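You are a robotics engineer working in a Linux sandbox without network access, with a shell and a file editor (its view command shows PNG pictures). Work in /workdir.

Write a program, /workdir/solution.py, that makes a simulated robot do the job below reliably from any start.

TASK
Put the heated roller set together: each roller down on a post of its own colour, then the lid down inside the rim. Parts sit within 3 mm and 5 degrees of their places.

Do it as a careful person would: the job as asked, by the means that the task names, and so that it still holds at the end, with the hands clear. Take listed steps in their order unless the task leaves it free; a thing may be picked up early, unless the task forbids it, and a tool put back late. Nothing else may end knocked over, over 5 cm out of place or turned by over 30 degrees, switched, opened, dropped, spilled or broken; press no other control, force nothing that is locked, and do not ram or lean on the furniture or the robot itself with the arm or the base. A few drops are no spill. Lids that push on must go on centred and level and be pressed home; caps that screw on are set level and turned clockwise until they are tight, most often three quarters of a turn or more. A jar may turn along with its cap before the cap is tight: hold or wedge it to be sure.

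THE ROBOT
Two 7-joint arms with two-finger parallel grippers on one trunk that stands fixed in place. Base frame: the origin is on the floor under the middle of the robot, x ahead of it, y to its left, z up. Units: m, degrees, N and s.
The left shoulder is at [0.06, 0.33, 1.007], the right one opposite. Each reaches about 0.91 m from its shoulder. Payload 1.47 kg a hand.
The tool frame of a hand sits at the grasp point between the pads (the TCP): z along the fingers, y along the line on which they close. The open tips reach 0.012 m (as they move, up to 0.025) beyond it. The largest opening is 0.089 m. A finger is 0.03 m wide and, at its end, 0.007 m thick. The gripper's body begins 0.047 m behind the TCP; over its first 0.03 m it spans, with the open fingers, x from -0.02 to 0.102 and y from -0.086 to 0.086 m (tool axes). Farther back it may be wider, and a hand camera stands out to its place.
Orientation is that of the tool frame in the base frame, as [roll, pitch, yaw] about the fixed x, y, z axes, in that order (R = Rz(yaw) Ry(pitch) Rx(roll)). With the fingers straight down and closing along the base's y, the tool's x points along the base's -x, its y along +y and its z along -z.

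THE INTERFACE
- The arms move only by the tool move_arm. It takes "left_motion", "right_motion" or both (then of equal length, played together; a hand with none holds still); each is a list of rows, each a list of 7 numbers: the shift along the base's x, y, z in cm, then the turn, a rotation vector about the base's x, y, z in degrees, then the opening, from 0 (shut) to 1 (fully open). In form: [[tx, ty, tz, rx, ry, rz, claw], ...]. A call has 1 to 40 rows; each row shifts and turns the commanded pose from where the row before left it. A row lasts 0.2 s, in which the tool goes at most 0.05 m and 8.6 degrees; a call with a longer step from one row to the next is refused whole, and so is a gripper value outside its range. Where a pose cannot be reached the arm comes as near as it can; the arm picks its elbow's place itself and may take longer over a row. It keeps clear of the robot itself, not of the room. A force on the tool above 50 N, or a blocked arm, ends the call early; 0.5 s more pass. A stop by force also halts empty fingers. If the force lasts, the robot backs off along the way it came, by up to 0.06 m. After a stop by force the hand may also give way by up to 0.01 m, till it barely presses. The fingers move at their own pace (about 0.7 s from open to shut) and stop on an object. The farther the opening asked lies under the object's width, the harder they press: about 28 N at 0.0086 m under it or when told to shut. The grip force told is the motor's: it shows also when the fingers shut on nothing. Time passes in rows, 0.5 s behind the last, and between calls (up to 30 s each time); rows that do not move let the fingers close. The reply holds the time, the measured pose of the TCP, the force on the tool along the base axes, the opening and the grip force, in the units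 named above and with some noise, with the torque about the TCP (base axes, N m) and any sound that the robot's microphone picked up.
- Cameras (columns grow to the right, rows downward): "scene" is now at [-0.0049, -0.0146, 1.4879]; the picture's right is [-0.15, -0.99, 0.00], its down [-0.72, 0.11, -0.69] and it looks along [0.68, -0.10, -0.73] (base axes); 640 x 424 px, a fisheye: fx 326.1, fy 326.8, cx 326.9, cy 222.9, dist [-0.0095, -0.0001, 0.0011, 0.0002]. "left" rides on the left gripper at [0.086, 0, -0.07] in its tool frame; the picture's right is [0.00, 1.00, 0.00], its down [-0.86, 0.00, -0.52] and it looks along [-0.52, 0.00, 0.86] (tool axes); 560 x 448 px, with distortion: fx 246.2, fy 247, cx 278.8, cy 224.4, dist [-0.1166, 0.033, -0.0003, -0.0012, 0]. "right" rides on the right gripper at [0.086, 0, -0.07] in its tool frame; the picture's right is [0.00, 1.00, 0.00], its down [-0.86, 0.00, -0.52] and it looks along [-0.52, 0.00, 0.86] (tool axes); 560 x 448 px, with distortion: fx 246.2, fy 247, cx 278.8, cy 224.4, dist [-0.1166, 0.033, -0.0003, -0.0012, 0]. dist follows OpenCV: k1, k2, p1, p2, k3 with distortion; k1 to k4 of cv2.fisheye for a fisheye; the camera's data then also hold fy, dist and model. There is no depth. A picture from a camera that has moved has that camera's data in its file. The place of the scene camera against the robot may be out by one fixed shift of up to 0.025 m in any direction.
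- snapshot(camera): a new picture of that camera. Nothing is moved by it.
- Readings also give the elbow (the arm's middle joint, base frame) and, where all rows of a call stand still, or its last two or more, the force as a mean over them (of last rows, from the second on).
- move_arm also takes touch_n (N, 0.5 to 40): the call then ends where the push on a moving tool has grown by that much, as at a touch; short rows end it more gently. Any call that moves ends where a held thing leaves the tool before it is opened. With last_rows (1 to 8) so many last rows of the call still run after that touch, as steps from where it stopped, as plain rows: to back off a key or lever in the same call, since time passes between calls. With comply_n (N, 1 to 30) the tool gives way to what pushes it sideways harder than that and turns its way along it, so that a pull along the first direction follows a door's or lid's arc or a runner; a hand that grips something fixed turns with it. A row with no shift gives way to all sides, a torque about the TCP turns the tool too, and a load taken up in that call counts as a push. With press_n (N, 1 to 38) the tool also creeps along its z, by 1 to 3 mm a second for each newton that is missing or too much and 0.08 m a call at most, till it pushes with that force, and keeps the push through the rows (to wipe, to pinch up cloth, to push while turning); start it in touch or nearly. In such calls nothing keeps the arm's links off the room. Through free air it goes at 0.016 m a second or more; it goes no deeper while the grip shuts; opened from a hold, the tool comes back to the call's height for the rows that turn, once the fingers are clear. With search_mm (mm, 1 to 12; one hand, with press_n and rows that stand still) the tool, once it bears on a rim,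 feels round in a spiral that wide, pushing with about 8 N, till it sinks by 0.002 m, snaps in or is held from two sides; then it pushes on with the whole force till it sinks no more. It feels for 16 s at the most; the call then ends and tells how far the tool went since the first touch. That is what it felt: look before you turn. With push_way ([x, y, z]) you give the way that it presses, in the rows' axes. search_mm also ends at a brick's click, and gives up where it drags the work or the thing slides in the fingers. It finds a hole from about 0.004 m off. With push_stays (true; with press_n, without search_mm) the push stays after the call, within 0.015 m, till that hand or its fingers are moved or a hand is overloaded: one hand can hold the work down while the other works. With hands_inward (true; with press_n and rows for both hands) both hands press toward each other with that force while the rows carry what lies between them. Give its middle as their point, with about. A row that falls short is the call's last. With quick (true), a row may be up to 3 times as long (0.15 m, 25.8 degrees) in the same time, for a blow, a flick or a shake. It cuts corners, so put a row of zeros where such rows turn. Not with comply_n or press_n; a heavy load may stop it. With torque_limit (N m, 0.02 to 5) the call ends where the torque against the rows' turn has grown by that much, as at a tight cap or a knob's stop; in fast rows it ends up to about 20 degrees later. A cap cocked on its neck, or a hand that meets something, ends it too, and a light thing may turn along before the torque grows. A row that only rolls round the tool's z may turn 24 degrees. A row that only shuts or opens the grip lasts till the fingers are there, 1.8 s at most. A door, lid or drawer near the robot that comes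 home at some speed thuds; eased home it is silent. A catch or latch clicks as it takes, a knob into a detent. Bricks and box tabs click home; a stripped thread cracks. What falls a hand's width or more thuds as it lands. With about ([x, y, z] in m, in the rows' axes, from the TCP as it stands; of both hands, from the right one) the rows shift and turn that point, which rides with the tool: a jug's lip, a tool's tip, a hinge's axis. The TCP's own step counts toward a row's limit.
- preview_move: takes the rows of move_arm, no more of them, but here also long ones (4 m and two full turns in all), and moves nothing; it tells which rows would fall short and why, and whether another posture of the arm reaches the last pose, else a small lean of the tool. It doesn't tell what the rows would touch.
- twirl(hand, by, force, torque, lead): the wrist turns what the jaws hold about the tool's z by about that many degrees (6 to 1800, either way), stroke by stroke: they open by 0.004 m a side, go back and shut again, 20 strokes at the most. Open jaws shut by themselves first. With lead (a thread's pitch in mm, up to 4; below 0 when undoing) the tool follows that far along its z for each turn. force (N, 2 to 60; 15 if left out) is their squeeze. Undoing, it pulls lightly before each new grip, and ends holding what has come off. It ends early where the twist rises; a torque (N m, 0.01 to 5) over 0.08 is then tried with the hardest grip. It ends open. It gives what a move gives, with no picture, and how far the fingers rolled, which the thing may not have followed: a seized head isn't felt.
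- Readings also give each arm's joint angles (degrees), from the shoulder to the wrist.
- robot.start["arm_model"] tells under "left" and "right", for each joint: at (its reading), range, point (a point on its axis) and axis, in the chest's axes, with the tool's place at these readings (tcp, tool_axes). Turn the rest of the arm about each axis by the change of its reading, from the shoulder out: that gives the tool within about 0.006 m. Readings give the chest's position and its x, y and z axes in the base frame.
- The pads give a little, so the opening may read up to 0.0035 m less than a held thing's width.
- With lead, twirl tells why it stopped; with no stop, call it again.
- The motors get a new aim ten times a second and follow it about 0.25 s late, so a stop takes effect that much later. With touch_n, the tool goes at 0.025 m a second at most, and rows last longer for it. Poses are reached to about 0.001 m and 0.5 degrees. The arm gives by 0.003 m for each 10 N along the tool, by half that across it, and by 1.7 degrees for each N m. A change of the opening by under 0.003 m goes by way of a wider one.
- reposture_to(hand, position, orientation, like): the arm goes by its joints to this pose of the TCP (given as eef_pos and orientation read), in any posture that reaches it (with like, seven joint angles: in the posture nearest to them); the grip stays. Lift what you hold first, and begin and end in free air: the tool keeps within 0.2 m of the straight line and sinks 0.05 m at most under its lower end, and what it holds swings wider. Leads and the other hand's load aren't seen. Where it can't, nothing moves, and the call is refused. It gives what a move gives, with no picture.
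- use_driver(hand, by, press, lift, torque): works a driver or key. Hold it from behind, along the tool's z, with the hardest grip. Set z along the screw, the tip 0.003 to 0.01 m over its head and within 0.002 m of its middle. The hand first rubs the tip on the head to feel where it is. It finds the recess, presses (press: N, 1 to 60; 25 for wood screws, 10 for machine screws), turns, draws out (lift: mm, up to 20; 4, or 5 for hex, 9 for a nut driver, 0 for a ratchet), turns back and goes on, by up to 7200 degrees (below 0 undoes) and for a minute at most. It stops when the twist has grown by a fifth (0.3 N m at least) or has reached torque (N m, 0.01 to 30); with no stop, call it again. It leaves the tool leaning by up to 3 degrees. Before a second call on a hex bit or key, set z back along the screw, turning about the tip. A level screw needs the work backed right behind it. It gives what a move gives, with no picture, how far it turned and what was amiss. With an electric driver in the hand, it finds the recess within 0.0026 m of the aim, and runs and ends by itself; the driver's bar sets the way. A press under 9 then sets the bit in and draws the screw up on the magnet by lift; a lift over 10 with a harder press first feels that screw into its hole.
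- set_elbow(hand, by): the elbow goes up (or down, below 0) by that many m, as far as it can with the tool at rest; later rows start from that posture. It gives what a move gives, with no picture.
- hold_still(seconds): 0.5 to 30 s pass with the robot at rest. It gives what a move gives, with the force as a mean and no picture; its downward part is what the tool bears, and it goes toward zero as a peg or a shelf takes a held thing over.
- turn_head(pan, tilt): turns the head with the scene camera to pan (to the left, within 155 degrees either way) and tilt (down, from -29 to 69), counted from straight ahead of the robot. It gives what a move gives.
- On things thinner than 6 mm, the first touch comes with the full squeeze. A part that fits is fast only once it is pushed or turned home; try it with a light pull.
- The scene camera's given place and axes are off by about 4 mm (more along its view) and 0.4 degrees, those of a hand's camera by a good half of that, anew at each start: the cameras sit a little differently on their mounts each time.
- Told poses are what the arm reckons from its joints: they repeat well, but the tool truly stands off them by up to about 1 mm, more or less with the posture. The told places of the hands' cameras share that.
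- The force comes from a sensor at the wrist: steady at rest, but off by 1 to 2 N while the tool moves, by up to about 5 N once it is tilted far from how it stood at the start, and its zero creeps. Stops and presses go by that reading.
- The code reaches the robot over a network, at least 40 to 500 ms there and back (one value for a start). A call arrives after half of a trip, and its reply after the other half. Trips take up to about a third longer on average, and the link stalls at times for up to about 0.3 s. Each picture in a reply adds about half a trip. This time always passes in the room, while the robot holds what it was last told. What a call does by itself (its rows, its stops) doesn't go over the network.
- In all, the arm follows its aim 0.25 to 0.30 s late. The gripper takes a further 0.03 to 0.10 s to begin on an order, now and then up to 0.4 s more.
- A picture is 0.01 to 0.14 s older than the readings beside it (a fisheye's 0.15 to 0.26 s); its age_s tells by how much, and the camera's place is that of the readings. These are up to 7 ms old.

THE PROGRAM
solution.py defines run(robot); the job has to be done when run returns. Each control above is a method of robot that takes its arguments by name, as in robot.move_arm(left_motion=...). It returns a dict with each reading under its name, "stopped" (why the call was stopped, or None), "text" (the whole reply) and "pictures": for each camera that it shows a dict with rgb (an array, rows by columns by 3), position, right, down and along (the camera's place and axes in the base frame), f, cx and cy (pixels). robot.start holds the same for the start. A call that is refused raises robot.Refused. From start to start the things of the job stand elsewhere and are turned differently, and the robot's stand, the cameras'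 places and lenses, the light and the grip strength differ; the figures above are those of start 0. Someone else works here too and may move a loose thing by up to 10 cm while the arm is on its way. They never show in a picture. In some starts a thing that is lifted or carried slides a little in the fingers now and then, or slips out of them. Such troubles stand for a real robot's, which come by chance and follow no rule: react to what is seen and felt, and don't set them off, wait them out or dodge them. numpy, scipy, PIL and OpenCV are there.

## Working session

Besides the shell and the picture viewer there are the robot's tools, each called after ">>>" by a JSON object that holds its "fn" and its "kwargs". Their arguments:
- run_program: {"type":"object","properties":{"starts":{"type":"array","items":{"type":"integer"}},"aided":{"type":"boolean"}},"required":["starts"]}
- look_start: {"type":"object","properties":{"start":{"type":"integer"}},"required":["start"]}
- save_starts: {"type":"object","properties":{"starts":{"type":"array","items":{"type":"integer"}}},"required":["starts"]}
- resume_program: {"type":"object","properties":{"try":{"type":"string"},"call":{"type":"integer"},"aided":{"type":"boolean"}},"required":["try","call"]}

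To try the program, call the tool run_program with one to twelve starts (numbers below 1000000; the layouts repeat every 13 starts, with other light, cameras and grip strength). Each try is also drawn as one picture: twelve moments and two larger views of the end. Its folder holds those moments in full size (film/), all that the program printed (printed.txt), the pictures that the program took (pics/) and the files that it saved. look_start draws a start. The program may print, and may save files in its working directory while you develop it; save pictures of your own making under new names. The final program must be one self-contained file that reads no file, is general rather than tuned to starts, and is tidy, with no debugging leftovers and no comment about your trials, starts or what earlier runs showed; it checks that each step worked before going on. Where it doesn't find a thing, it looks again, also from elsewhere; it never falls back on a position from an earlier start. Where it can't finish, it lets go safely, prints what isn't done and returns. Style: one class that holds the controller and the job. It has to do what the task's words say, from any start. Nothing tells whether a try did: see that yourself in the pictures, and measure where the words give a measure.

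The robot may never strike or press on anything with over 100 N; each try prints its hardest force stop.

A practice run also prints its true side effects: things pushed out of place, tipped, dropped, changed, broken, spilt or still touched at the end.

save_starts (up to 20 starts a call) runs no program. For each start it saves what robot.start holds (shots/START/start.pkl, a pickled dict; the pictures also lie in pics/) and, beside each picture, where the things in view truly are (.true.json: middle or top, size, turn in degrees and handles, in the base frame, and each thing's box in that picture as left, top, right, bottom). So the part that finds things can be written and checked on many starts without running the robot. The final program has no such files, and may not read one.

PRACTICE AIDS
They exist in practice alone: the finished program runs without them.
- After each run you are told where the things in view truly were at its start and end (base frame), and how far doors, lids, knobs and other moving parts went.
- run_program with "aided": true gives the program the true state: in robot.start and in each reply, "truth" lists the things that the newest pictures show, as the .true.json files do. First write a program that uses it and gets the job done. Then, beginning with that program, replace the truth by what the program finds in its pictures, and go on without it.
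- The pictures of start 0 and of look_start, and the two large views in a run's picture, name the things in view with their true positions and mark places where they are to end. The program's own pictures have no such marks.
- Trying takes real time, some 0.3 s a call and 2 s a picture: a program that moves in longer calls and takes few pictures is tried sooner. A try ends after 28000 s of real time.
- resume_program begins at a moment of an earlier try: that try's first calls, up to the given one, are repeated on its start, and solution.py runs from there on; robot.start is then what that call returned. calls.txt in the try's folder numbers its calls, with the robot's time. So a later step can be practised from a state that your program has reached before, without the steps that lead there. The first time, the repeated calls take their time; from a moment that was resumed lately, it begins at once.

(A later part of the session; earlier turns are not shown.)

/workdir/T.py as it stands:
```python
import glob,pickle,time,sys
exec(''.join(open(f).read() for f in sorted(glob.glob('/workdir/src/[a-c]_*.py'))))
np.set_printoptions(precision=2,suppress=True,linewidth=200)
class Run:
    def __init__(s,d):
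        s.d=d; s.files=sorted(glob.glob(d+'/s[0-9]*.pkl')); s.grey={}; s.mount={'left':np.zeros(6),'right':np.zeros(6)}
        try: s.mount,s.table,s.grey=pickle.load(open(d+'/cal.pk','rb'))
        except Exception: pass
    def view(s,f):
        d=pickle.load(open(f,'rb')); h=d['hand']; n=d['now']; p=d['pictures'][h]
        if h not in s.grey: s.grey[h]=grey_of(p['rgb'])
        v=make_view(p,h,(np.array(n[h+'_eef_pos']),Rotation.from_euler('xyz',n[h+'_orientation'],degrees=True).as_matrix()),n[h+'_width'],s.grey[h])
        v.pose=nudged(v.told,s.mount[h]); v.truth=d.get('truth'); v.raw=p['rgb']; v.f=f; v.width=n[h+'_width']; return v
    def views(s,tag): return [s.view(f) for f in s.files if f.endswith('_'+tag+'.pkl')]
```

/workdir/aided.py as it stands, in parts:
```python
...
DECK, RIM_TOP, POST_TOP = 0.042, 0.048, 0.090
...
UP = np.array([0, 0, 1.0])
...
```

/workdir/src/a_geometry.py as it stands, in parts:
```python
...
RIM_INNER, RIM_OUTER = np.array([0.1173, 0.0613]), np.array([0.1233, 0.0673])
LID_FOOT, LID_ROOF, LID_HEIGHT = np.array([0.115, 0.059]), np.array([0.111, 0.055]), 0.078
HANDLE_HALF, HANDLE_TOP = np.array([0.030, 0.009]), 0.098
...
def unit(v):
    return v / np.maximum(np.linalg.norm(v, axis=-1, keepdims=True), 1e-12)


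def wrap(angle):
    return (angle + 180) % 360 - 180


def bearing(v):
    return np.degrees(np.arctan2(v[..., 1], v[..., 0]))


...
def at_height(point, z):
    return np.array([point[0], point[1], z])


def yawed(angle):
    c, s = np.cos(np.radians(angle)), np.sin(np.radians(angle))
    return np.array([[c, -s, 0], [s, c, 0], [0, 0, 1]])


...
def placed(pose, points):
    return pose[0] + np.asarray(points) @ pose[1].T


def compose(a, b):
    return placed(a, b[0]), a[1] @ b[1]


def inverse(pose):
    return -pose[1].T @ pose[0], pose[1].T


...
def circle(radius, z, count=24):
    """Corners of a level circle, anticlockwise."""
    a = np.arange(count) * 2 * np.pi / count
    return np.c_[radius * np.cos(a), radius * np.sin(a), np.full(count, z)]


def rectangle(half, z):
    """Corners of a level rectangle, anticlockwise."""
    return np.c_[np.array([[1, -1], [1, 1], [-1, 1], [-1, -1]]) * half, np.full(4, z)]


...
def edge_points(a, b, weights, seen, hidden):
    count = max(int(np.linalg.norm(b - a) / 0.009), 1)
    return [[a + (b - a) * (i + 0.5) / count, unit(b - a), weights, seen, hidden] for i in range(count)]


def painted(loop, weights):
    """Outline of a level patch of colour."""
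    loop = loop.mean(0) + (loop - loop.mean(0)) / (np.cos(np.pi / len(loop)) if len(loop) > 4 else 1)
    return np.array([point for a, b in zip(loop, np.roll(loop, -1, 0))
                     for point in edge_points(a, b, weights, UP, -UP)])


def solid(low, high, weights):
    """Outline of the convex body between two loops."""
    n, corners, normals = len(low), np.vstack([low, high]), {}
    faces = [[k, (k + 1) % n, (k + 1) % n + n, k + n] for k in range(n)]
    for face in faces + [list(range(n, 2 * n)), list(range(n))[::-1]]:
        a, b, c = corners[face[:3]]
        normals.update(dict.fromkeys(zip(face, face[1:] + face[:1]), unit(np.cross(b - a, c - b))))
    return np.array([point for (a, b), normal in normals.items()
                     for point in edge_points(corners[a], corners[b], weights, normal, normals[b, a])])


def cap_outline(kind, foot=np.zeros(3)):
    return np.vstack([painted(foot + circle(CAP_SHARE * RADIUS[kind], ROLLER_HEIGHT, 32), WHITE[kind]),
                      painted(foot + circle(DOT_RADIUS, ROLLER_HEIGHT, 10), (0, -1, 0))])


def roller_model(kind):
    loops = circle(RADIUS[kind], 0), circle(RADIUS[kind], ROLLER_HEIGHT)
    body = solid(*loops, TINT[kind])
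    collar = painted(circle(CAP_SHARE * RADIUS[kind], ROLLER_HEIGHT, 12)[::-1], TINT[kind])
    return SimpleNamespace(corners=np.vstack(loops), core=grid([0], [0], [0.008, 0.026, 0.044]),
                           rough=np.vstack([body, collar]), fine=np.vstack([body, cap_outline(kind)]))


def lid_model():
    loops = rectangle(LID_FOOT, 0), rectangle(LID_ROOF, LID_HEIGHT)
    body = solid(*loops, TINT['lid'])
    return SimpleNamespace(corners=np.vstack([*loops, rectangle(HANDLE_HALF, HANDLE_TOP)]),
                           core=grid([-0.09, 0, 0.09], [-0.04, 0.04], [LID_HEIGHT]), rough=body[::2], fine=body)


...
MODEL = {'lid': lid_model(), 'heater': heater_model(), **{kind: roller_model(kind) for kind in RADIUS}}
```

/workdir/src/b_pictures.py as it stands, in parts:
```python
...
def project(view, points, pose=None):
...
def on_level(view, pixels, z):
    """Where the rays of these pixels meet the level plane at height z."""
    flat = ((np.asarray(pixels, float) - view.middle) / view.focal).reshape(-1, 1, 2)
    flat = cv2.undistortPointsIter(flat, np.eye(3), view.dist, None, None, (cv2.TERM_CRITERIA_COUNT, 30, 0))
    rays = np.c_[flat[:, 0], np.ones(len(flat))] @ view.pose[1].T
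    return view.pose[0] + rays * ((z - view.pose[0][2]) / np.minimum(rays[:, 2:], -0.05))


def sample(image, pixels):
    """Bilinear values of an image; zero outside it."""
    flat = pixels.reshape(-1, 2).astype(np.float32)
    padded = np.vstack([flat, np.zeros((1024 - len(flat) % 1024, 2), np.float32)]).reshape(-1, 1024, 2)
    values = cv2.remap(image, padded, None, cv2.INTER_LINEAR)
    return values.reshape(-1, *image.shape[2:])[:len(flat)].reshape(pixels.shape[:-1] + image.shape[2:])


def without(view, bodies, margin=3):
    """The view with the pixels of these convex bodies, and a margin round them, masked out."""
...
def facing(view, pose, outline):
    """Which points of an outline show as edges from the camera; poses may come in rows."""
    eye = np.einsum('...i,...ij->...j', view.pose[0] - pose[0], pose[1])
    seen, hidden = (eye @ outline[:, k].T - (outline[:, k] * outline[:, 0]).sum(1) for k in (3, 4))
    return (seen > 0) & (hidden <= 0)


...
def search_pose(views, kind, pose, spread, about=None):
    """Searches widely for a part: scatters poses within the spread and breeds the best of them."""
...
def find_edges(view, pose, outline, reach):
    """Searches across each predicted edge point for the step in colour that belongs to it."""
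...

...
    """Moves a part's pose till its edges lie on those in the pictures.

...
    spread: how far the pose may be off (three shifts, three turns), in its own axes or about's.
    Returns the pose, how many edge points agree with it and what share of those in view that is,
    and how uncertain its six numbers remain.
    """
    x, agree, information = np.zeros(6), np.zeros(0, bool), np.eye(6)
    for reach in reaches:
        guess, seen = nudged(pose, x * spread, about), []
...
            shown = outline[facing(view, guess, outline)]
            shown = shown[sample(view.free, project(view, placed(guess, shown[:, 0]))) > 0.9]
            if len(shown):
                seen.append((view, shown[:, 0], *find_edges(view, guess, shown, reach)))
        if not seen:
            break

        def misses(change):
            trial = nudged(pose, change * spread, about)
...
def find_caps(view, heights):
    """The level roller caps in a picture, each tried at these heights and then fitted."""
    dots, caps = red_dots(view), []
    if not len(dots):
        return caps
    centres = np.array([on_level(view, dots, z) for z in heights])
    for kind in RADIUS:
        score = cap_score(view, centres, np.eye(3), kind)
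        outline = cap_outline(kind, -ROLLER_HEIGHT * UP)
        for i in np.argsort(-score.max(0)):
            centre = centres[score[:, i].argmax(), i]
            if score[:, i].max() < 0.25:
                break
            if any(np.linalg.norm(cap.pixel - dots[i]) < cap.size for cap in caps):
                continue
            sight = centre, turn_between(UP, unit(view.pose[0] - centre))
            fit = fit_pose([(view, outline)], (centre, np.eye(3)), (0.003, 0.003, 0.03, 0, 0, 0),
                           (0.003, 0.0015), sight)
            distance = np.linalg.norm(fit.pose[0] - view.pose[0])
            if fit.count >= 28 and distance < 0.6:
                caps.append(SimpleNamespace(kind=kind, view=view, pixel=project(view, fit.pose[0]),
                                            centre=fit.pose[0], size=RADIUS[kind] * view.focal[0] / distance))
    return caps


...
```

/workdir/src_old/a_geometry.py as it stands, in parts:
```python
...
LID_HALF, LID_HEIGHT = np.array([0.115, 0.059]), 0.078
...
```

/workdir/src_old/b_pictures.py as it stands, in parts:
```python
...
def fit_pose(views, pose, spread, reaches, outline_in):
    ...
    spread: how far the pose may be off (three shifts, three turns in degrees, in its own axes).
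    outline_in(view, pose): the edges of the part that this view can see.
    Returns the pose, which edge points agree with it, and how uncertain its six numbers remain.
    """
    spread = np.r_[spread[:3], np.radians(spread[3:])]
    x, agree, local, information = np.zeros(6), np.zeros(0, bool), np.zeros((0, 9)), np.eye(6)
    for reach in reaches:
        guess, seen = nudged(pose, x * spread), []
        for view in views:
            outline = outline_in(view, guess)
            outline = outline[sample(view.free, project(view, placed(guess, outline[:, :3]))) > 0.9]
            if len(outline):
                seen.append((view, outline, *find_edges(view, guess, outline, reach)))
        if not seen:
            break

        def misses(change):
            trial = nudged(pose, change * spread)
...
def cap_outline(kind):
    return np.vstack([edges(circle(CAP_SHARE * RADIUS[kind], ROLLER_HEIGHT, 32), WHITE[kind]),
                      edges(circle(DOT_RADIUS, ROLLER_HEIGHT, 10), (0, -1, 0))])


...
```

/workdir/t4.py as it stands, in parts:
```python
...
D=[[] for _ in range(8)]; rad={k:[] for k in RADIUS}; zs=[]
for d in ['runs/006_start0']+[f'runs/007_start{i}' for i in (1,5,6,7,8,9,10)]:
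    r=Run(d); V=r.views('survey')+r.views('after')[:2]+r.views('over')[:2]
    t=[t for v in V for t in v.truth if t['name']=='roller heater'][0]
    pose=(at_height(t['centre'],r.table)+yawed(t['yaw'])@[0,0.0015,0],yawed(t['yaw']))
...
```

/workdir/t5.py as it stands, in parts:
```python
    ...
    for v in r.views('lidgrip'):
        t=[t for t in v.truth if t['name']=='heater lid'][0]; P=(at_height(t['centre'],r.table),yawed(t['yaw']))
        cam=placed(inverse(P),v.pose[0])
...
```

```bash
cd /workdir && cat > src/c_parts.py <<'E'
# ---------------------------------------------------------------- finding the parts

def body_of(part):
    return placed(part.pose, MODEL[part.kind].corners)


def find_heater(views, guess, seated, spread=None):
    """Fits the heater by its rim, discs and seated rollers; with a spread, searches for it first."""
    guesses = [guess]
    if spread is not None:
        origin, axes = search_pose(views, 'heater', guess, (*spread, 0, 0, 0, 180), (guess[0], np.eye(3)))
        guesses = [(origin, axes), (origin, axes @ yawed(180))]
    base = np.vstack([MODEL['heater'].fine] + [painted(foot + circle(RADIUS[kind] + DISC_MARGIN, 0), TINT[kind])
                                               for i, (kind, foot) in enumerate(POSTS) if i not in seated])
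    standing = [foot + (MODEL[kind].corners if i in seated else
                        np.vstack([circle(POST_RADIUS, z, 8) for z in (0, POST_TOP - DECK)]))
                for i, (kind, foot) in enumerate(POSTS)]
    fits = []
    for pose in guesses:
        for reaches in ((0.006, 0.003), (0.002, 0.0012)):
            sights = [(without(view, [placed(pose, body) for body in standing], 2), base) for view in views]
            if seated:
                sights += [(view, np.vstack([cap_outline(*POSTS[i])[::2] for i in seated])) for view in views]
            fit = fit_pose(sights, pose, (0.004, 0.004, 0.002, 0.1, 0.1, 2), reaches)
            pose = fit.pose
        fits.append(fit)
    return max(fits, key=lambda fit: fit.count)


def find_part(views, kind, guess, spread, slack, about=None):
    """Fits a roller or the lid within the slack; with a spread, searches for it first."""
    if spread is not None:
        guess = search_pose(views, kind, guess, spread, about)
    return fit_pose([(view, MODEL[kind].fine) for view in views], guess, slack, (0.005, 0.003, 0.0015, 0.001),
                    about and (placed(guess, MODEL[kind].core.mean(0)), about[1]))


E
python - <<'E'
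s=open('/workdir/src/b_pictures.py').read()
s=s.replace('''def fit_pose(views, outline, pose, spread, reaches, about=None):
    """Moves a part's pose till its edges lie on those in the pictures.

''','''def fit_pose(sights, pose, spread, reaches, about=None):
    """Moves a part's pose till its edges lie on those in the pictures.

    sights: pairs of a view and the outline to look for in it.
''').replace('''        for view in views:
            shown = outline[''','''        for view, outline in sights:
            shown = outline[''').replace("fit_pose([view], outline, (centre, np.eye(3)), (0.003, 0.003, 0.03, 0, 0, 0), (0.003, 0.0015), sight)","fit_pose([(view, outline)], (centre, np.eye(3)), (0.003, 0.003, 0.03, 0, 0, 0),\n                           (0.003, 0.0015), sight)")
open('/workdir/src/b_pictures.py','w').write(s)
E
cat > t6.py <<'E'
from T import *
GOOD=['runs/006_start0']+[f'runs/007_start{i}' for i in (1,5,6,7,8,9,10)]
def tru(V,name): return [t for v in V for t in v.truth if t['name']==name][0]
def rep(tag,f,P,t0):
    e=compose(inverse(P),f.pose); print(f'  {tag:8s} n{f.count:4d} sh{f.share:.2f} e',(f.pose[0]-P[0])*1e3,Rotation.from_matrix(e[1]).as_euler('xyz',degrees=True),'doubt',f.doubt*[1e3,1e3,1e3,1,1,1],f'{time.time()-t0:.1f}s')
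if __name__=='__main__':
  for d in GOOD:
    r=Run(d); V=r.views('survey'); print(d)
    t=tru(V,'roller heater'); P=(at_height(t['centre'],r.table)+yawed(t['yaw'])@[0,0.0015,0],yawed(t['yaw']))
    mid=(np.array([0.72,-0.15,r.table]),np.eye(3))
    t0=time.time(); f=find_heater(V,mid,set(),(0.3,0.65)); rep('heater',f,P,t0)
    if abs(wrap(bearing(f.pose[1][:,0])-t['yaw']))>90: P=(P[0],P[1]@yawed(180))
    H=f.pose
    for v in r.views('over')[:1]: t0=time.time(); rep('over',find_heater([v],H,set()),P,t0)
    for tag in ('full','lidover','lidlow','lidon'):
        for v in r.views(tag): t0=time.time(); rep(tag,find_heater([v],H,set(range(8))),P,t0)
    for v in r.views('full'): t0=time.time(); rep('fullsrch',find_heater([v],(H[0]+[.05,.05,0],np.eye(3)),set(range(8)),(.15,.15)),P,t0)
    t=tru(V,'heater lid'); P=(at_height(t['centre'],r.table),yawed(t['yaw']))
    W=[without(v,[placed(H,MODEL['heater'].corners)]) for v in V]
    t0=time.time(); f=find_part(W,'lid',mid,(0.3,0.65,0,0,0,90),(.004,.004,.001,.1,.1,2),mid); rep('lid',f,P,t0); L=f.pose
    for tag in ('lid','lid2','lidgrip'):
        for v in r.views(tag): t0=time.time(); rep(tag,find_part([v],'lid',L,None,(.004,.004,.002,.1,.1,2)),P,t0)
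E
python t6.py
```

```text
runs/006_start0
  heater   n1235 sh0.98 e [ 0.46 -0.24  0.09] [ 0.   -0.02 -0.14] doubt [0.11 0.09 0.16 0.09 0.07 0.05] 2.3s
  over     n 187 sh0.95 e [ 0.32 -0.3  -0.05] [ 0.    0.02 -0.12] doubt [0.17 0.12 0.34 0.1  0.09 0.09] 0.0s
  full     n 217 sh1.00 e [ 0.06 -1.02 -0.36] [ 0.08  0.02 -0.08] doubt [0.18 0.18 0.32 0.09 0.09 0.1 ] 0.1s
  lidover  n 143 sh0.97 e [ 0.19 -1.33 -0.87] [ 0.05  0.   -0.17] doubt [0.21 0.19 0.53 0.09 0.09 0.14] 0.1s
  lidlow   n 145 sh0.99 e [-0.05 -1.15 -0.74] [ 0.05 -0.   -0.18] doubt [0.17 0.17 0.33 0.09 0.09 0.11] 0.1s
  lidon    n 190 sh0.99 e [ 0.11 -1.21 -0.65] [ 0.04  0.02 -0.1 ] doubt [0.18 0.2  0.36 0.09 0.09 0.11] 0.1s
  fullsrch n 217 sh1.00 e [ 0.05 -1.01 -0.36] [ 0.08  0.03 -0.07] doubt [0.18 0.18 0.32 0.09 0.09 0.1 ] 0.3s
  lid      n 150 sh0.93 e [-0.43 -0.83  0.65] [ 0.   -0.   -0.09] doubt [0.39 0.37 0.39 0.1  0.1  0.19] 1.9s
  lid      n  37 sh0.71 e [0.64 1.06 1.48] [ 0.   -0.   -0.14] doubt [0.31 0.51 0.81 0.1  0.1  0.36] 0.0s
  lid2     n  37 sh0.80 e [ 0.17 -0.99  4.01] [ 0.   -0.01 -0.17] doubt [0.28 0.32 0.59 0.1  0.1  0.25] 0.0s
  lidgrip  n  45 sh1.00 e [ 0.57 -2.44  1.77] [ 0.01 -0.   -0.18] doubt [0.23 0.17 0.27 0.1  0.1  0.14] 0.0s
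runs/007_start1
  heater   n1328 sh0.96 e [ 2.63 -1.06  0.53] [ 0.02 -0.13 -0.4 ] doubt [0.1  0.09 0.15 0.09 0.07 0.05] 1.7s
  over     n 182 sh0.94 e [ 2.29 -0.86  1.03] [ 0.02 -0.09 -0.36] doubt [0.18 0.13 0.35 0.1  0.09 0.09] 0.0s
  full     n 216 sh0.98 e [ 1.84 -2.07  0.18] [ 0.09 -0.08 -0.52] doubt [0.19 0.18 0.36 0.09 0.09 0.11] 0.1s
  lidover  n 139 sh0.98 e [ 1.95 -2.25 -0.09] [ 0.09 -0.09 -0.48] doubt [0.21 0.2  0.55 0.09 0.09 0.15] 0.0s
  lidlow   n 143 sh1.00 e [ 2.15 -1.97  0.03] [ 0.12 -0.05 -0.45] doubt [0.18 0.17 0.34 0.09 0.09 0.13] 0.0s
  lidon    n 189 sh0.99 e [ 1.95 -2.02 -0.5 ] [ 0.07 -0.11 -0.46] doubt [0.19 0.2  0.38 0.09 0.09 0.12] 0.0s
  fullsrch n 215 sh0.98 e [ 1.81 -1.96  0.15] [ 0.08  0.03 -0.52] doubt [0.18 0.18 0.35 0.09 0.09 0.11] 0.2s
  lid      n 128 sh0.80 e [ 0.4  -2.62  0.71] [  0.    -0.01 179.57] doubt [0.51 0.4  0.46 0.1  0.1  0.2 ] 1.5s
  lid      n  37 sh0.71 e [ 2.16 -3.68  1.65] [  0.    -0.   179.64] doubt [0.29 0.46 0.74 0.1  0.1  0.33] 0.0s
  lid2     n  37 sh0.79 e [ 1.31 -1.94  4.82] [ -0.    -0.02 179.75] doubt [0.26 0.28 0.5  0.1  0.1  0.23] 0.0s
  lidgrip  n  46 sh1.00 e [ 1.56 -0.86  2.04] [  -0.     -0.01 -179.91] doubt [0.19 0.17 0.24 0.1  0.1  0.13] 0.0s
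runs/007_start5
  heater   n1311 sh1.00 e [0.69 1.96 0.1 ] [-0.01  0.05 -0.17] doubt [0.07 0.11 0.13 0.08 0.07 0.06] 1.6s
  over     n 191 sh0.93 e [ 0.79  1.84 -0.53] [-0.    0.09 -0.13] doubt [0.17 0.13 0.36 0.1  0.09 0.09] 0.0s
  full     n 203 sh0.94 e [ 0.27  1.7  -0.21] [ 0.07  0.01 -0.07] doubt [0.18 0.19 0.33 0.09 0.09 0.11] 0.0s
  lidover  n 142 sh0.99 e [ 0.15  1.65 -0.35] [ 0.04  0.03 -0.21] doubt [0.2  0.21 0.57 0.09 0.09 0.15] 0.0s
  lidlow   n 142 sh0.97 e [ 0.2   1.62 -0.07] [ 0.05  0.01 -0.28] doubt [0.18 0.2  0.36 0.09 0.09 0.13] 0.0s
  lidon    n 156 sh0.83 e [-0.    1.98 -0.09] [ 0.04  0.02 -0.19] doubt [0.19 0.22 0.41 0.09 0.09 0.14] 0.0s
  fullsrch n 203 sh0.94 e [ 0.3   1.71 -0.23] [ 0.08 -0.02 -0.07] doubt [0.18 0.19 0.34 0.09 0.09 0.11] 0.3s
  lid      n 167 sh0.80 e [-0.04  1.06  0.74] [   0.     -0.   -179.86] doubt [0.29 0.46 0.58 0.1  0.1  0.21] 1.6s
  lid      n  38 sh0.70 e [0.02 3.27 1.21] [  0.    -0.   179.85] doubt [0.34 0.6  0.89 0.1  0.1  0.49] 0.0s
  lid2     n  38 sh0.79 e [-0.1   1.34  3.77] [  0.    -0.01 179.99] doubt [0.28 0.3  0.48 0.1  0.1  0.23] 0.0s
  lidgrip  n  46 sh1.00 e [0.82 0.27 1.32] [   0.      0.   -179.99] doubt [0.2  0.16 0.25 0.1  0.1  0.13] 0.0s
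runs/007_start6
  heater   n1397 sh0.99 e [-0.45 -0.07 -0.25] [-0.01  0.06 -0.31] doubt [0.09 0.1  0.13 0.08 0.07 0.06] 2.0s
  over     n 189 sh0.93 e [-0.6   0.28 -0.27] [-0.01  0.1  -0.38] doubt [0.16 0.15 0.35 0.1  0.09 0.1 ] 0.0s
  full     n 214 sh0.99 e [-1.07 -0.03 -0.82] [ 0.06  0.05 -0.22] doubt [0.18 0.18 0.32 0.09 0.09 0.1 ] 0.1s
  lidover  n 138 sh0.97 e [-0.95  0.13 -1.48] [ 0.03  0.02 -0.34] doubt [0.21 0.2  0.56 0.09 0.09 0.14] 0.0s
  lidlow   n 128 sh0.90 e [-1.21  0.07 -0.94] [ 0.03  0.02 -0.32] doubt [0.18 0.2  0.4  0.09 0.09 0.14] 0.0s
  lidon    n 181 sh0.98 e [-1.02  0.08 -0.93] [ 0.03  0.04 -0.26] doubt [0.2  0.2  0.38 0.09 0.09 0.11] 0.1s
  fullsrch n 214 sh0.99 e [-1.03 -0.03 -0.83] [ 0.07  0.01 -0.23] doubt [0.18 0.18 0.32 0.09 0.09 0.1 ] 0.3s
  lid      n 190 sh0.85 e [-0.97 -0.34  1.07] [-0.   -0.    0.16] doubt [0.28 0.42 0.51 0.1  0.1  0.21] 1.6s
  lid      n  42 sh0.81 e [ 1.1 -1.9  0.4] [-0.01 -0.   -0.26] doubt [0.26 0.38 0.55 0.1  0.1  0.3 ] 0.0s
  lid2     n  36 sh0.78 e [-1.15 -1.01  3.88] [-0.   -0.01 -0.17] doubt [0.26 0.31 0.5  0.1  0.1  0.24] 0.0s
  lidgrip  n  44 sh1.00 e [-1.06 -0.54  0.69] [-0.01 -0.   -0.17] doubt [0.19 0.17 0.24 0.1  0.1  0.13] 0.0s
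runs/007_start7
  heater   n 804 sh1.00 e [-0.05  1.39  0.13] [-0.03  0.02  0.38] doubt [0.09 0.13 0.15 0.08 0.08 0.08] 1.6s
  over     n 195 sh0.97 e [-0.16  1.58 -0.29] [-0.03  0.06  0.51] doubt [0.16 0.15 0.35 0.1  0.09 0.1 ] 0.0s
  full     n 212 sh1.00 e [ 0.12  1.36 -0.76] [0.07 0.02 0.29] doubt [0.18 0.2  0.36 0.09 0.09 0.11] 0.0s
  lidover  n 141 sh0.99 e [ 0.16  1.4  -0.72] [0.07 0.03 0.24] doubt [0.2  0.21 0.56 0.09 0.09 0.14] 0.0s
  lidlow   n 141 sh0.98 e [ 0.08  1.19 -0.74] [0.11 0.03 0.23] doubt [0.17 0.19 0.35 0.09 0.09 0.12] 0.0s
  lidon    n 164 sh0.90 e [ 0.03  1.35 -0.55] [0.05 0.03 0.23] doubt [0.19 0.21 0.44 0.09 0.09 0.13] 0.0s
  fullsrch n 212 sh1.00 e [ 0.14  1.41 -0.78] [0.1  0.01 0.29] doubt [0.18 0.19 0.36 0.09 0.09 0.11] 0.2s
  lid      n 130 sh0.85 e [-1.24  0.6   0.46] [ -0.01   0.   179.48] doubt [0.4  0.47 0.5  0.1  0.1  0.24] 1.6s
  lid      n  37 sh0.71 e [ 1.18 -1.41  0.54] [ -0.01   0.   179.6 ] doubt [0.26 0.38 0.57 0.1  0.1  0.29] 0.0s
  lid2     n  37 sh0.79 e [0.57 0.78 3.89] [ -0.01  -0.   179.6 ] doubt [0.27 0.28 0.46 0.1  0.1  0.23] 0.0s
  lidgrip  n  44 sh1.00 e [-0.27 -0.36  0.82] [ -0.01   0.   179.75] doubt [0.18 0.16 0.23 0.1  0.09 0.12] 0.0s
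runs/007_start8
  heater   n1509 sh0.98 e [-0.12  2.79 -0.07] [-0.02  0.03  0.04] doubt [0.07 0.09 0.13 0.09 0.07 0.05] 1.6s
  over     n 189 sh0.94 e [-0.14  2.44 -0.73] [-0.01  0.07  0.1 ] doubt [0.17 0.16 0.36 0.1  0.09 0.1 ] 0.0s
  full     n 209 sh0.99 e [-0.41  2.31 -0.5 ] [-0.    0.04  0.23] doubt [0.18 0.2  0.34 0.09 0.09 0.11] 0.0s
  lidover  n 138 sh0.95 e [-0.53  2.65 -1.28] [-0.02  0.03  0.12] doubt [0.21 0.21 0.59 0.1  0.09 0.15] 0.0s
  lidlow   n 129 sh0.90 e [-0.8   2.67 -0.8 ] [-0.02  0.05  0.08] doubt [0.19 0.23 0.44 0.09 0.09 0.15] 0.0s
  lidon    n 179 sh0.97 e [-0.64  2.46 -0.64] [-0.    0.04  0.24] doubt [0.21 0.23 0.41 0.09 0.09 0.14] 0.0s
  fullsrch n 209 sh0.99 e [-0.38  2.34 -0.52] [0.01 0.02 0.23] doubt [0.18 0.2  0.34 0.09 0.09 0.11] 0.2s
  lid      n 244 sh0.86 e [0.27 1.75 0.44] [ 0.   -0.    0.36] doubt [0.24 0.3  0.39 0.1  0.1  0.16] 1.6s
  lid      n  43 sh0.84 e [2.47 0.9  0.19] [0.  0.  0.4] doubt [0.28 0.4  0.59 0.1  0.1  0.33] 0.0s
  lid2     n  37 sh0.79 e [0.03 1.07 3.16] [ 0.   -0.01  0.28] doubt [0.27 0.36 0.55 0.1  0.1  0.26] 0.0s
  lidgrip  n  43 sh1.00 e [-0.61  0.89  0.63] [0.01 0.01 0.11] doubt [0.2  0.19 0.29 0.1  0.1  0.14] 0.0s
runs/007_start9
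  heater   n1325 sh0.99 e [-1.42 -0.23 -0.04] [-0.05 -0.02 -0.39] doubt [0.07 0.1  0.13 0.08 0.07 0.06] 1.6s
  over     n  54 sh0.60 e [-2.53 -0.43 -0.7 ] [-0.05 -0.   -0.24] doubt [0.42 0.35 0.87 0.1  0.1  0.21] 0.0s
  full     n 215 sh0.98 e [-1.43  0.03 -0.76] [ 0.   -0.02 -0.51] doubt [0.18 0.18 0.33 0.09 0.09 0.11] 0.0s
  lidover  n 140 sh0.98 e [-1.65 -0.18 -1.14] [-0.   -0.06 -0.46] doubt [0.22 0.22 0.56 0.09 0.1  0.16] 0.0s
  lidlow   n 125 sh0.88 e [-1.73  0.05 -0.63] [-0.   -0.08 -0.59] doubt [0.19 0.2  0.38 0.09 0.09 0.15] 0.0s
  lidon    n 167 sh0.88 e [-1.5   0.03 -0.87] [-0.04 -0.02 -0.58] doubt [0.22 0.22 0.4  0.09 0.09 0.14] 0.0s
  fullsrch n 215 sh0.98 e [-1.42 -0.02 -0.76] [ 0.04 -0.01 -0.49] doubt [0.18 0.18 0.33 0.09 0.09 0.11] 0.2s
  lid      n 181 sh0.79 e [-1.15  1.66  0.89] [   0.     -0.   -179.95] doubt [0.29 0.28 0.41 0.1  0.1  0.21] 1.8s
  lid      n  39 sh0.75 e [0.92 1.13 0.56] [   0.     -0.01 -179.61] doubt [0.33 0.56 0.71 0.1  0.1  0.43] 0.0s
  lid2     n  37 sh0.80 e [-0.78  1.21  2.46] [  0.    -0.   179.86] doubt [0.34 0.41 0.66 0.1  0.1  0.29] 0.0s
  lidgrip  n  41 sh0.95 e [-1.16  1.51  0.59] [  0.    -0.   179.98] doubt [0.28 0.22 0.32 0.1  0.1  0.18] 0.0s
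runs/007_start10
  heater   n 748 sh0.95 e [ 0.4  -2.64  0.1 ] [0.04 0.08 0.09] doubt [0.1  0.14 0.15 0.09 0.08 0.09] 1.7s
  over     n  49 sh0.53 e [-1.51 -2.73  0.41] [0.04 0.1  0.31] doubt [0.36 0.34 0.78 0.1  0.1  0.21] 0.0s
  full     n 213 sh0.99 e [-0.41 -2.85  0.61] [ 0.08  0.13 -0.04] doubt [0.18 0.19 0.32 0.09 0.09 0.12] 0.0s
  lidover  n 144 sh0.97 e [-0.72 -2.83  0.17] [0.09 0.09 0.06] doubt [0.2  0.18 0.51 0.09 0.09 0.13] 0.0s
  lidlow   n 132 sh0.92 e [-1.06 -2.66  0.5 ] [0.06 0.06 0.11] doubt [0.18 0.18 0.35 0.09 0.09 0.13] 0.0s
  lidon    n 184 sh0.97 e [-0.59 -2.94  0.69] [0.06 0.1  0.04] doubt [0.19 0.21 0.36 0.09 0.09 0.13] 0.0s
  fullsrch n 212 sh0.99 e [-0.49 -2.8   0.64] [ 0.05  0.07 -0.03] doubt [0.18 0.19 0.33 0.09 0.09 0.12] 0.2s
  lid      n  84 sh0.65 e [ 1.43 -2.15  0.01] [   0.01    0.01 -179.13] doubt [0.39 0.56 0.66 0.1  0.1  0.25] 1.6s
  lid      n  40 sh0.77 e [ 1.33 -3.5   1.37] [   0.01    0.01 -179.5 ] doubt [0.28 0.41 0.58 0.1  0.1  0.4 ] 0.0s
  lid2     n  35 sh0.73 e [ 1.55 -3.18  0.33] [   0.      0.01 -179.46] doubt [0.2  0.41 0.45 0.1  0.1  0.31] 0.0s
  lidgrip  n  46 sh1.00 e [-0.96 -2.36  2.41] [   0.      0.   -179.62] doubt [0.2  0.18 0.27 0.1  0.1  0.13] 0.0s
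```

```bash
cd /workdir && cat > t7.py <<'E'
from t6 import *
D=[[] for _ in range(4)]
for d in GOOD:
    r=Run(d); V=r.views('lid')+r.views('lid2')+r.views('lidgrip')+r.views('survey')[4:6]
    t=tru(V,'heater lid'); P=(at_height(t['centre'],r.table),yawed(t['yaw']))
    P=find_part(r.views('lidgrip'),'lid',P,None,(.004,.004,.0002,.1,.1,2)).pose
    for v in V:
        cam=placed(inverse(P),v.pose[0])
        for j,z in enumerate((0.078,0.0)):
            o=MODEL['lid'].fine; o=o[facing(v,P,o)]; o=o[np.abs(o[:,0,2]-z)<1e-4]
            if not len(o): continue
            fo,ow,ok,_=find_edges(v,P,o,.009)
            W=placed(inverse(P),on_level(v,fo,P[0][2]+z)); n=np.cross(o[:,1],UP); n*=np.sign((n*o[:,0]).sum(1))[:,None]
            off=((W-o[:,0])*n).sum(1)*1e3; tan=((o[:,0]-cam)*n).sum(1)/(cam[2]-z); end=np.abs(n[:,0])>.5
            for e in (0,1): D[j*2+e]+=list(zip(tan[ok&(end==e)],off[ok&(end==e)]))
I=[]
for dd,n in zip(D,['top long','top end','foot long','foot end']):
    im=np.full((481,601,3),255,np.uint8)
    for y in range(-8,9): cv2.line(im,(0,240-30*y),(600,240-30*y),(200,200,200) if y else (0,0,255),1)
    for x in (-1,-.5,0,.5,1): cv2.line(im,(int(300+200*x),0),(int(300+200*x),480),(200,200,200) if x else (0,0,255),1)
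    for x,y in dd: cv2.circle(im,(int(300+200*x),int(240-30*y)),1,(120,40,0),-1)
    cv2.putText(im,n,(4,14),0,.5,(0,0,0),1); I.append(im)
cv2.imwrite('m.png',np.vstack([np.hstack(I[:2]),np.hstack(I[2:])]))
E
python t7.py && echo ok
```

```text
ok
```

View /workdir/m.png

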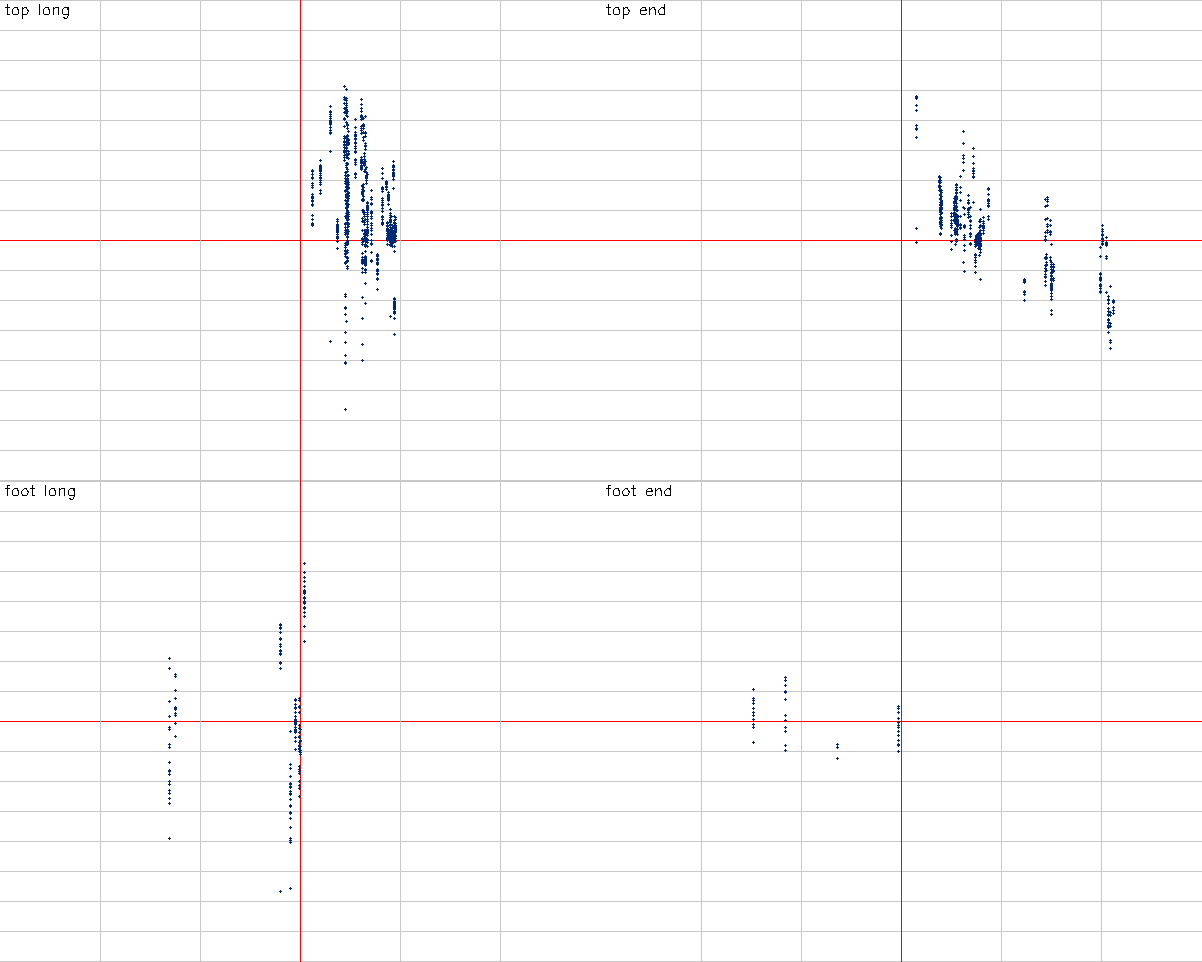

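```bash
cd /workdir && cat > t8.py <<'E'
from t6 import *
I=[]
for d in ['runs/007_start6','runs/007_start1']:
    r=Run(d); row=[]
    for v in r.views('lid')+r.views('lid2')+r.views('survey')[4:5]:
        t=tru([v],'heater lid'); P=(at_height(t['centre'],r.table),yawed(t['yaw']))
        cam=placed(inverse(P),v.pose[0])
        if cam[0]<0: P=(P[0],P[1]@yawed(180)); cam=placed(inverse(P),v.pose[0])
        print(cam*1e3)
        xs=np.arange(0.135,-0.135,-0.0004); ys=np.arange(0.085,-0.085,-0.0004)
        G=np.stack(np.meshgrid(xs,ys,indexing='ij'),-1); G=np.dstack([G,np.full(G.shape[:2],0.078)])
        im=np.clip(sample(v.rgb,project(v,placed(P,G)))*170,0,255).astype(np.uint8)[...,::-1].copy()
        o=MODEL['lid'].fine; o=o[facing(v,P,o)]; fo,ow,ok,_=find_edges(v,P,o,.007)
        for px,c in ((project(v,placed(P,o[:,0])),(0,255,0)),(fo[ok],(0,0,255))):
            for q in placed(inverse(P),on_level(v,px,P[0][2]+0.078)): cv2.circle(im,(int((0.085-q[1])/0.0004),int((0.135-q[0])/0.0004)),1,c,-1)
        row.append(im)
    I.append(np.hstack(row))
cv2.imwrite('m.png',np.vstack(I))
E
python t8.py && echo ok
```

```text
[ 65.79  -3.45 312.53]
[ 65.35  -3.52 247.73]
[ 21.32  22.48 400.19]
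[ 66.31  -1.62 316.54]
[ 65.87  -1.39 251.34]
[  6.7  -34.76 401.8 ]
ok
```

View /workdir/m.png

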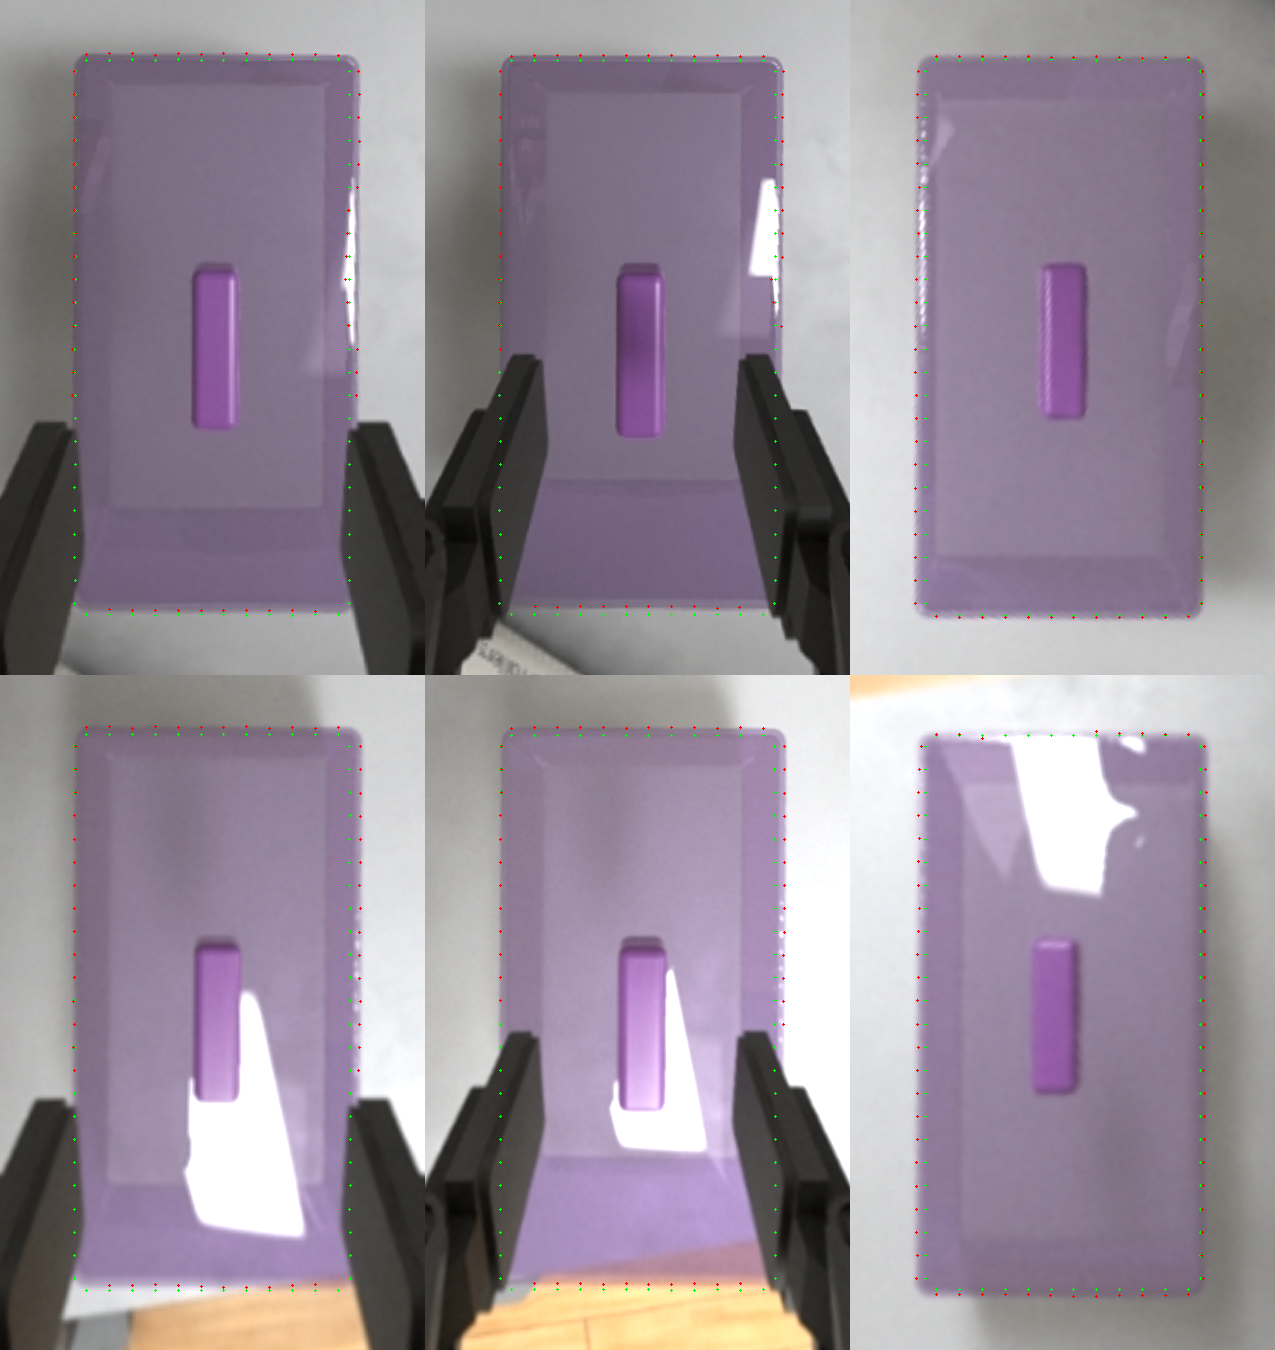

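```bash
cd /workdir && python - <<'E'
s=open('src/a_geometry.py').read()
a=s.index('def solid('); b=s.index('def cap_outline')
s=s[:a]+'''def solid(loops, weights):
    """Outline of the convex body through these loops, the lowest first."""
    corners, normals = np.vstack(loops), {}
    rings = np.arange(len(corners)).reshape(len(loops), -1).tolist()
    faces = [[low[k - 1], low[k], high[k], high[k - 1]]
             for low, high in zip(rings, rings[1:]) for k in range(len(low))]
    for face in faces + [rings[-1], rings[0][::-1]]:
        a, b, c = corners[face[:3]]
        normals.update(dict.fromkeys(zip(face, face[1:] + face[:1]), unit(np.cross(b - a, c - b))))
    return np.array([point for (a, b), normal in normals.items()
                     for point in edge_points(corners[a], corners[b], weights, normal, normals[b, a])])


'''+s[b:]
s=s.replace("solid(*loops,","solid(loops,")
s=s.replace("loops = rectangle(LID_FOOT, 0), rectangle(LID_ROOF, LID_HEIGHT)","loops = rectangle(LID_HALF, 0), rectangle(LID_HALF, LID_WALL), rectangle(LID_HALF - LID_BEVEL, LID_HEIGHT)")
s=s.replace("LID_FOOT, LID_ROOF, LID_HEIGHT = np.array([0.115, 0.059]), np.array([0.111, 0.055]), 0.078","LID_HALF, LID_WALL, LID_BEVEL, LID_HEIGHT = np.array([0.115, 0.059]), 0.070, 0.006, 0.078")
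open('src/a_geometry.py','w').write(s)
E
cat > t7.py <<'E'
from t6 import *
import T
R=[]
for d in GOOD:
    r=Run(d); V=r.views('lid')+r.views('lid2')+r.views('survey')[4:5]
    t=tru(V,'heater lid'); R.append((V,(at_height(t['centre'],r.table),yawed(t['yaw'])),r.views('lidgrip')))
for wall in (0.068,0.070,0.072,0.074):
  for bev in (0.004,0.006,0.008):
   for grow in (0,-0.0007):
    T.LID_WALL,T.LID_BEVEL,T.LID_HALF=wall,bev,np.array([.115,.059])+grow; MODEL['lid']=T.lid_model(); E=[]; Z=[]
    for V,P,G in R:
        P=find_part(V,'lid',P,None,(.004,.004,.0003,.1,.1,2)).pose; Q=find_part(G,'lid',P,None,(.004,.004,.0003,.1,.1,2)).pose
        for v,p in [(v,P) for v in V]+[(G[0],Q)]:
            o=MODEL['lid'].fine; o=o[facing(v,p,o)]; fo,ow,ok,_=find_edges(v,p,o,.002); E+=list(((fo-project(v,placed(p,o[:,0])))*ow).sum(1)[ok])
        Z.append([find_part([v],'lid',P,None,(.004,.004,.01,.1,.1,2)).pose[0][2]-P[0][2] for v in V+G])
    print(wall,bev,grow,np.abs(E).mean().round(3),np.mean(E).round(2),len(E),np.mean(Z,0)*1e3,np.std(Z,0)*1e3)
E
python t7.py
```

```text
0.068 0.004 0 0.575 0.1 1868 [-0.71  2.01 -0.27  1.26] [0.91 0.93 0.99 0.71]
0.068 0.004 -0.0007 0.789 0.49 1799 [1.64 2.9  2.4  2.74] [1.74 2.4  1.17 0.65]
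0.068 0.006 0 0.609 0.32 1853 [ 0.69  1.32 -0.01  2.47] [0.57 0.97 1.17 0.62]
0.068 0.006 -0.0007 0.706 0.51 1709 [2.57 3.25 2.86 3.92] [0.84 1.63 0.84 0.67]
0.068 0.008 0 0.643 0.39 1862 [1.69 1.51 0.07 2.41] [0.53 0.73 1.41 0.7 ]
0.068 0.008 -0.0007 0.775 0.58 1708 [3.63 3.29 3.09 3.99] [0.77 0.76 1.03 0.67]
0.07 0.004 0 0.486 -0.19 1884 [-1.4  -0.69 -1.68  0.77] [0.71 0.83 0.9  0.65]
0.07 0.004 -0.0007 0.611 0.33 1832 [0.28 1.85 0.91 2.06] [0.85 1.14 0.82 0.6 ]
0.07 0.006 0 0.418 -0.09 1880 [-0.05 -0.18 -1.68  0.67] [0.41 0.57 1.31 0.55]
0.07 0.006 -0.0007 0.589 0.41 1822 [1.58 1.28 1.02 1.91] [0.65 0.71 0.97 0.64]
0.07 0.008 0 0.43 -0.04 1880 [-0.1   0.65 -1.75  0.61] [0.44 0.61 1.34 0.59]
0.07 0.008 -0.0007 0.612 0.45 1819 [1.55 1.94 0.99 1.88] [0.7  0.7  1.02 0.69]
0.072 0.004 0 0.673 -0.61 1882 [-2.13 -1.92 -3.49 -1.05] [0.63 0.68 1.34 0.68]
0.072 0.004 -0.0007 0.392 -0.09 1848 [-0.41 -0.53 -0.79  0.24] [0.66 0.55 0.97 0.57]
0.072 0.006 0 0.603 -0.53 1882 [-1.72 -0.93 -3.4  -1.01] [0.52 0.65 1.29 0.57]
0.072 0.006 -0.0007 0.353 -0.04 1838 [-0.17  0.26 -0.84  0.16] [0.59 0.51 1.01 0.51]
0.072 0.008 0 0.605 -0.53 1887 [-1.74 -0.92 -3.42 -1.02] [0.51 0.65 1.31 0.56]
0.072 0.008 -0.0007 0.356 -0.03 1841 [-0.17  0.28 -0.85  0.14] [0.56 0.52 1.02 0.52]
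0.074 0.004 0 0.956 -0.89 1749 [-3.95 -3.11 -5.64 -3.23] [0.64 0.81 1.43 0.75]
0.074 0.004 -0.0007 0.653 -0.57 1838 [-1.86 -1.44 -2.52 -1.54] [0.73 0.67 1.09 0.66]
0.074 0.006 0 0.951 -0.89 1750 [-3.95 -3.11 -5.63 -3.22] [0.64 0.78 1.43 0.74]
0.074 0.006 -0.0007 0.647 -0.56 1838 [-1.86 -1.39 -2.51 -1.54] [0.74 0.69 1.08 0.65]
0.074 0.008 0 0.951 -0.89 1750 [-3.95 -3.11 -5.63 -3.22] [0.64 0.78 1.43 0.74]
0.074 0.008 -0.0007 0.647 -0.56 1838 [-1.86 -1.39 -2.51 -1.54] [0.74 0.69 1.08 0.65]
```

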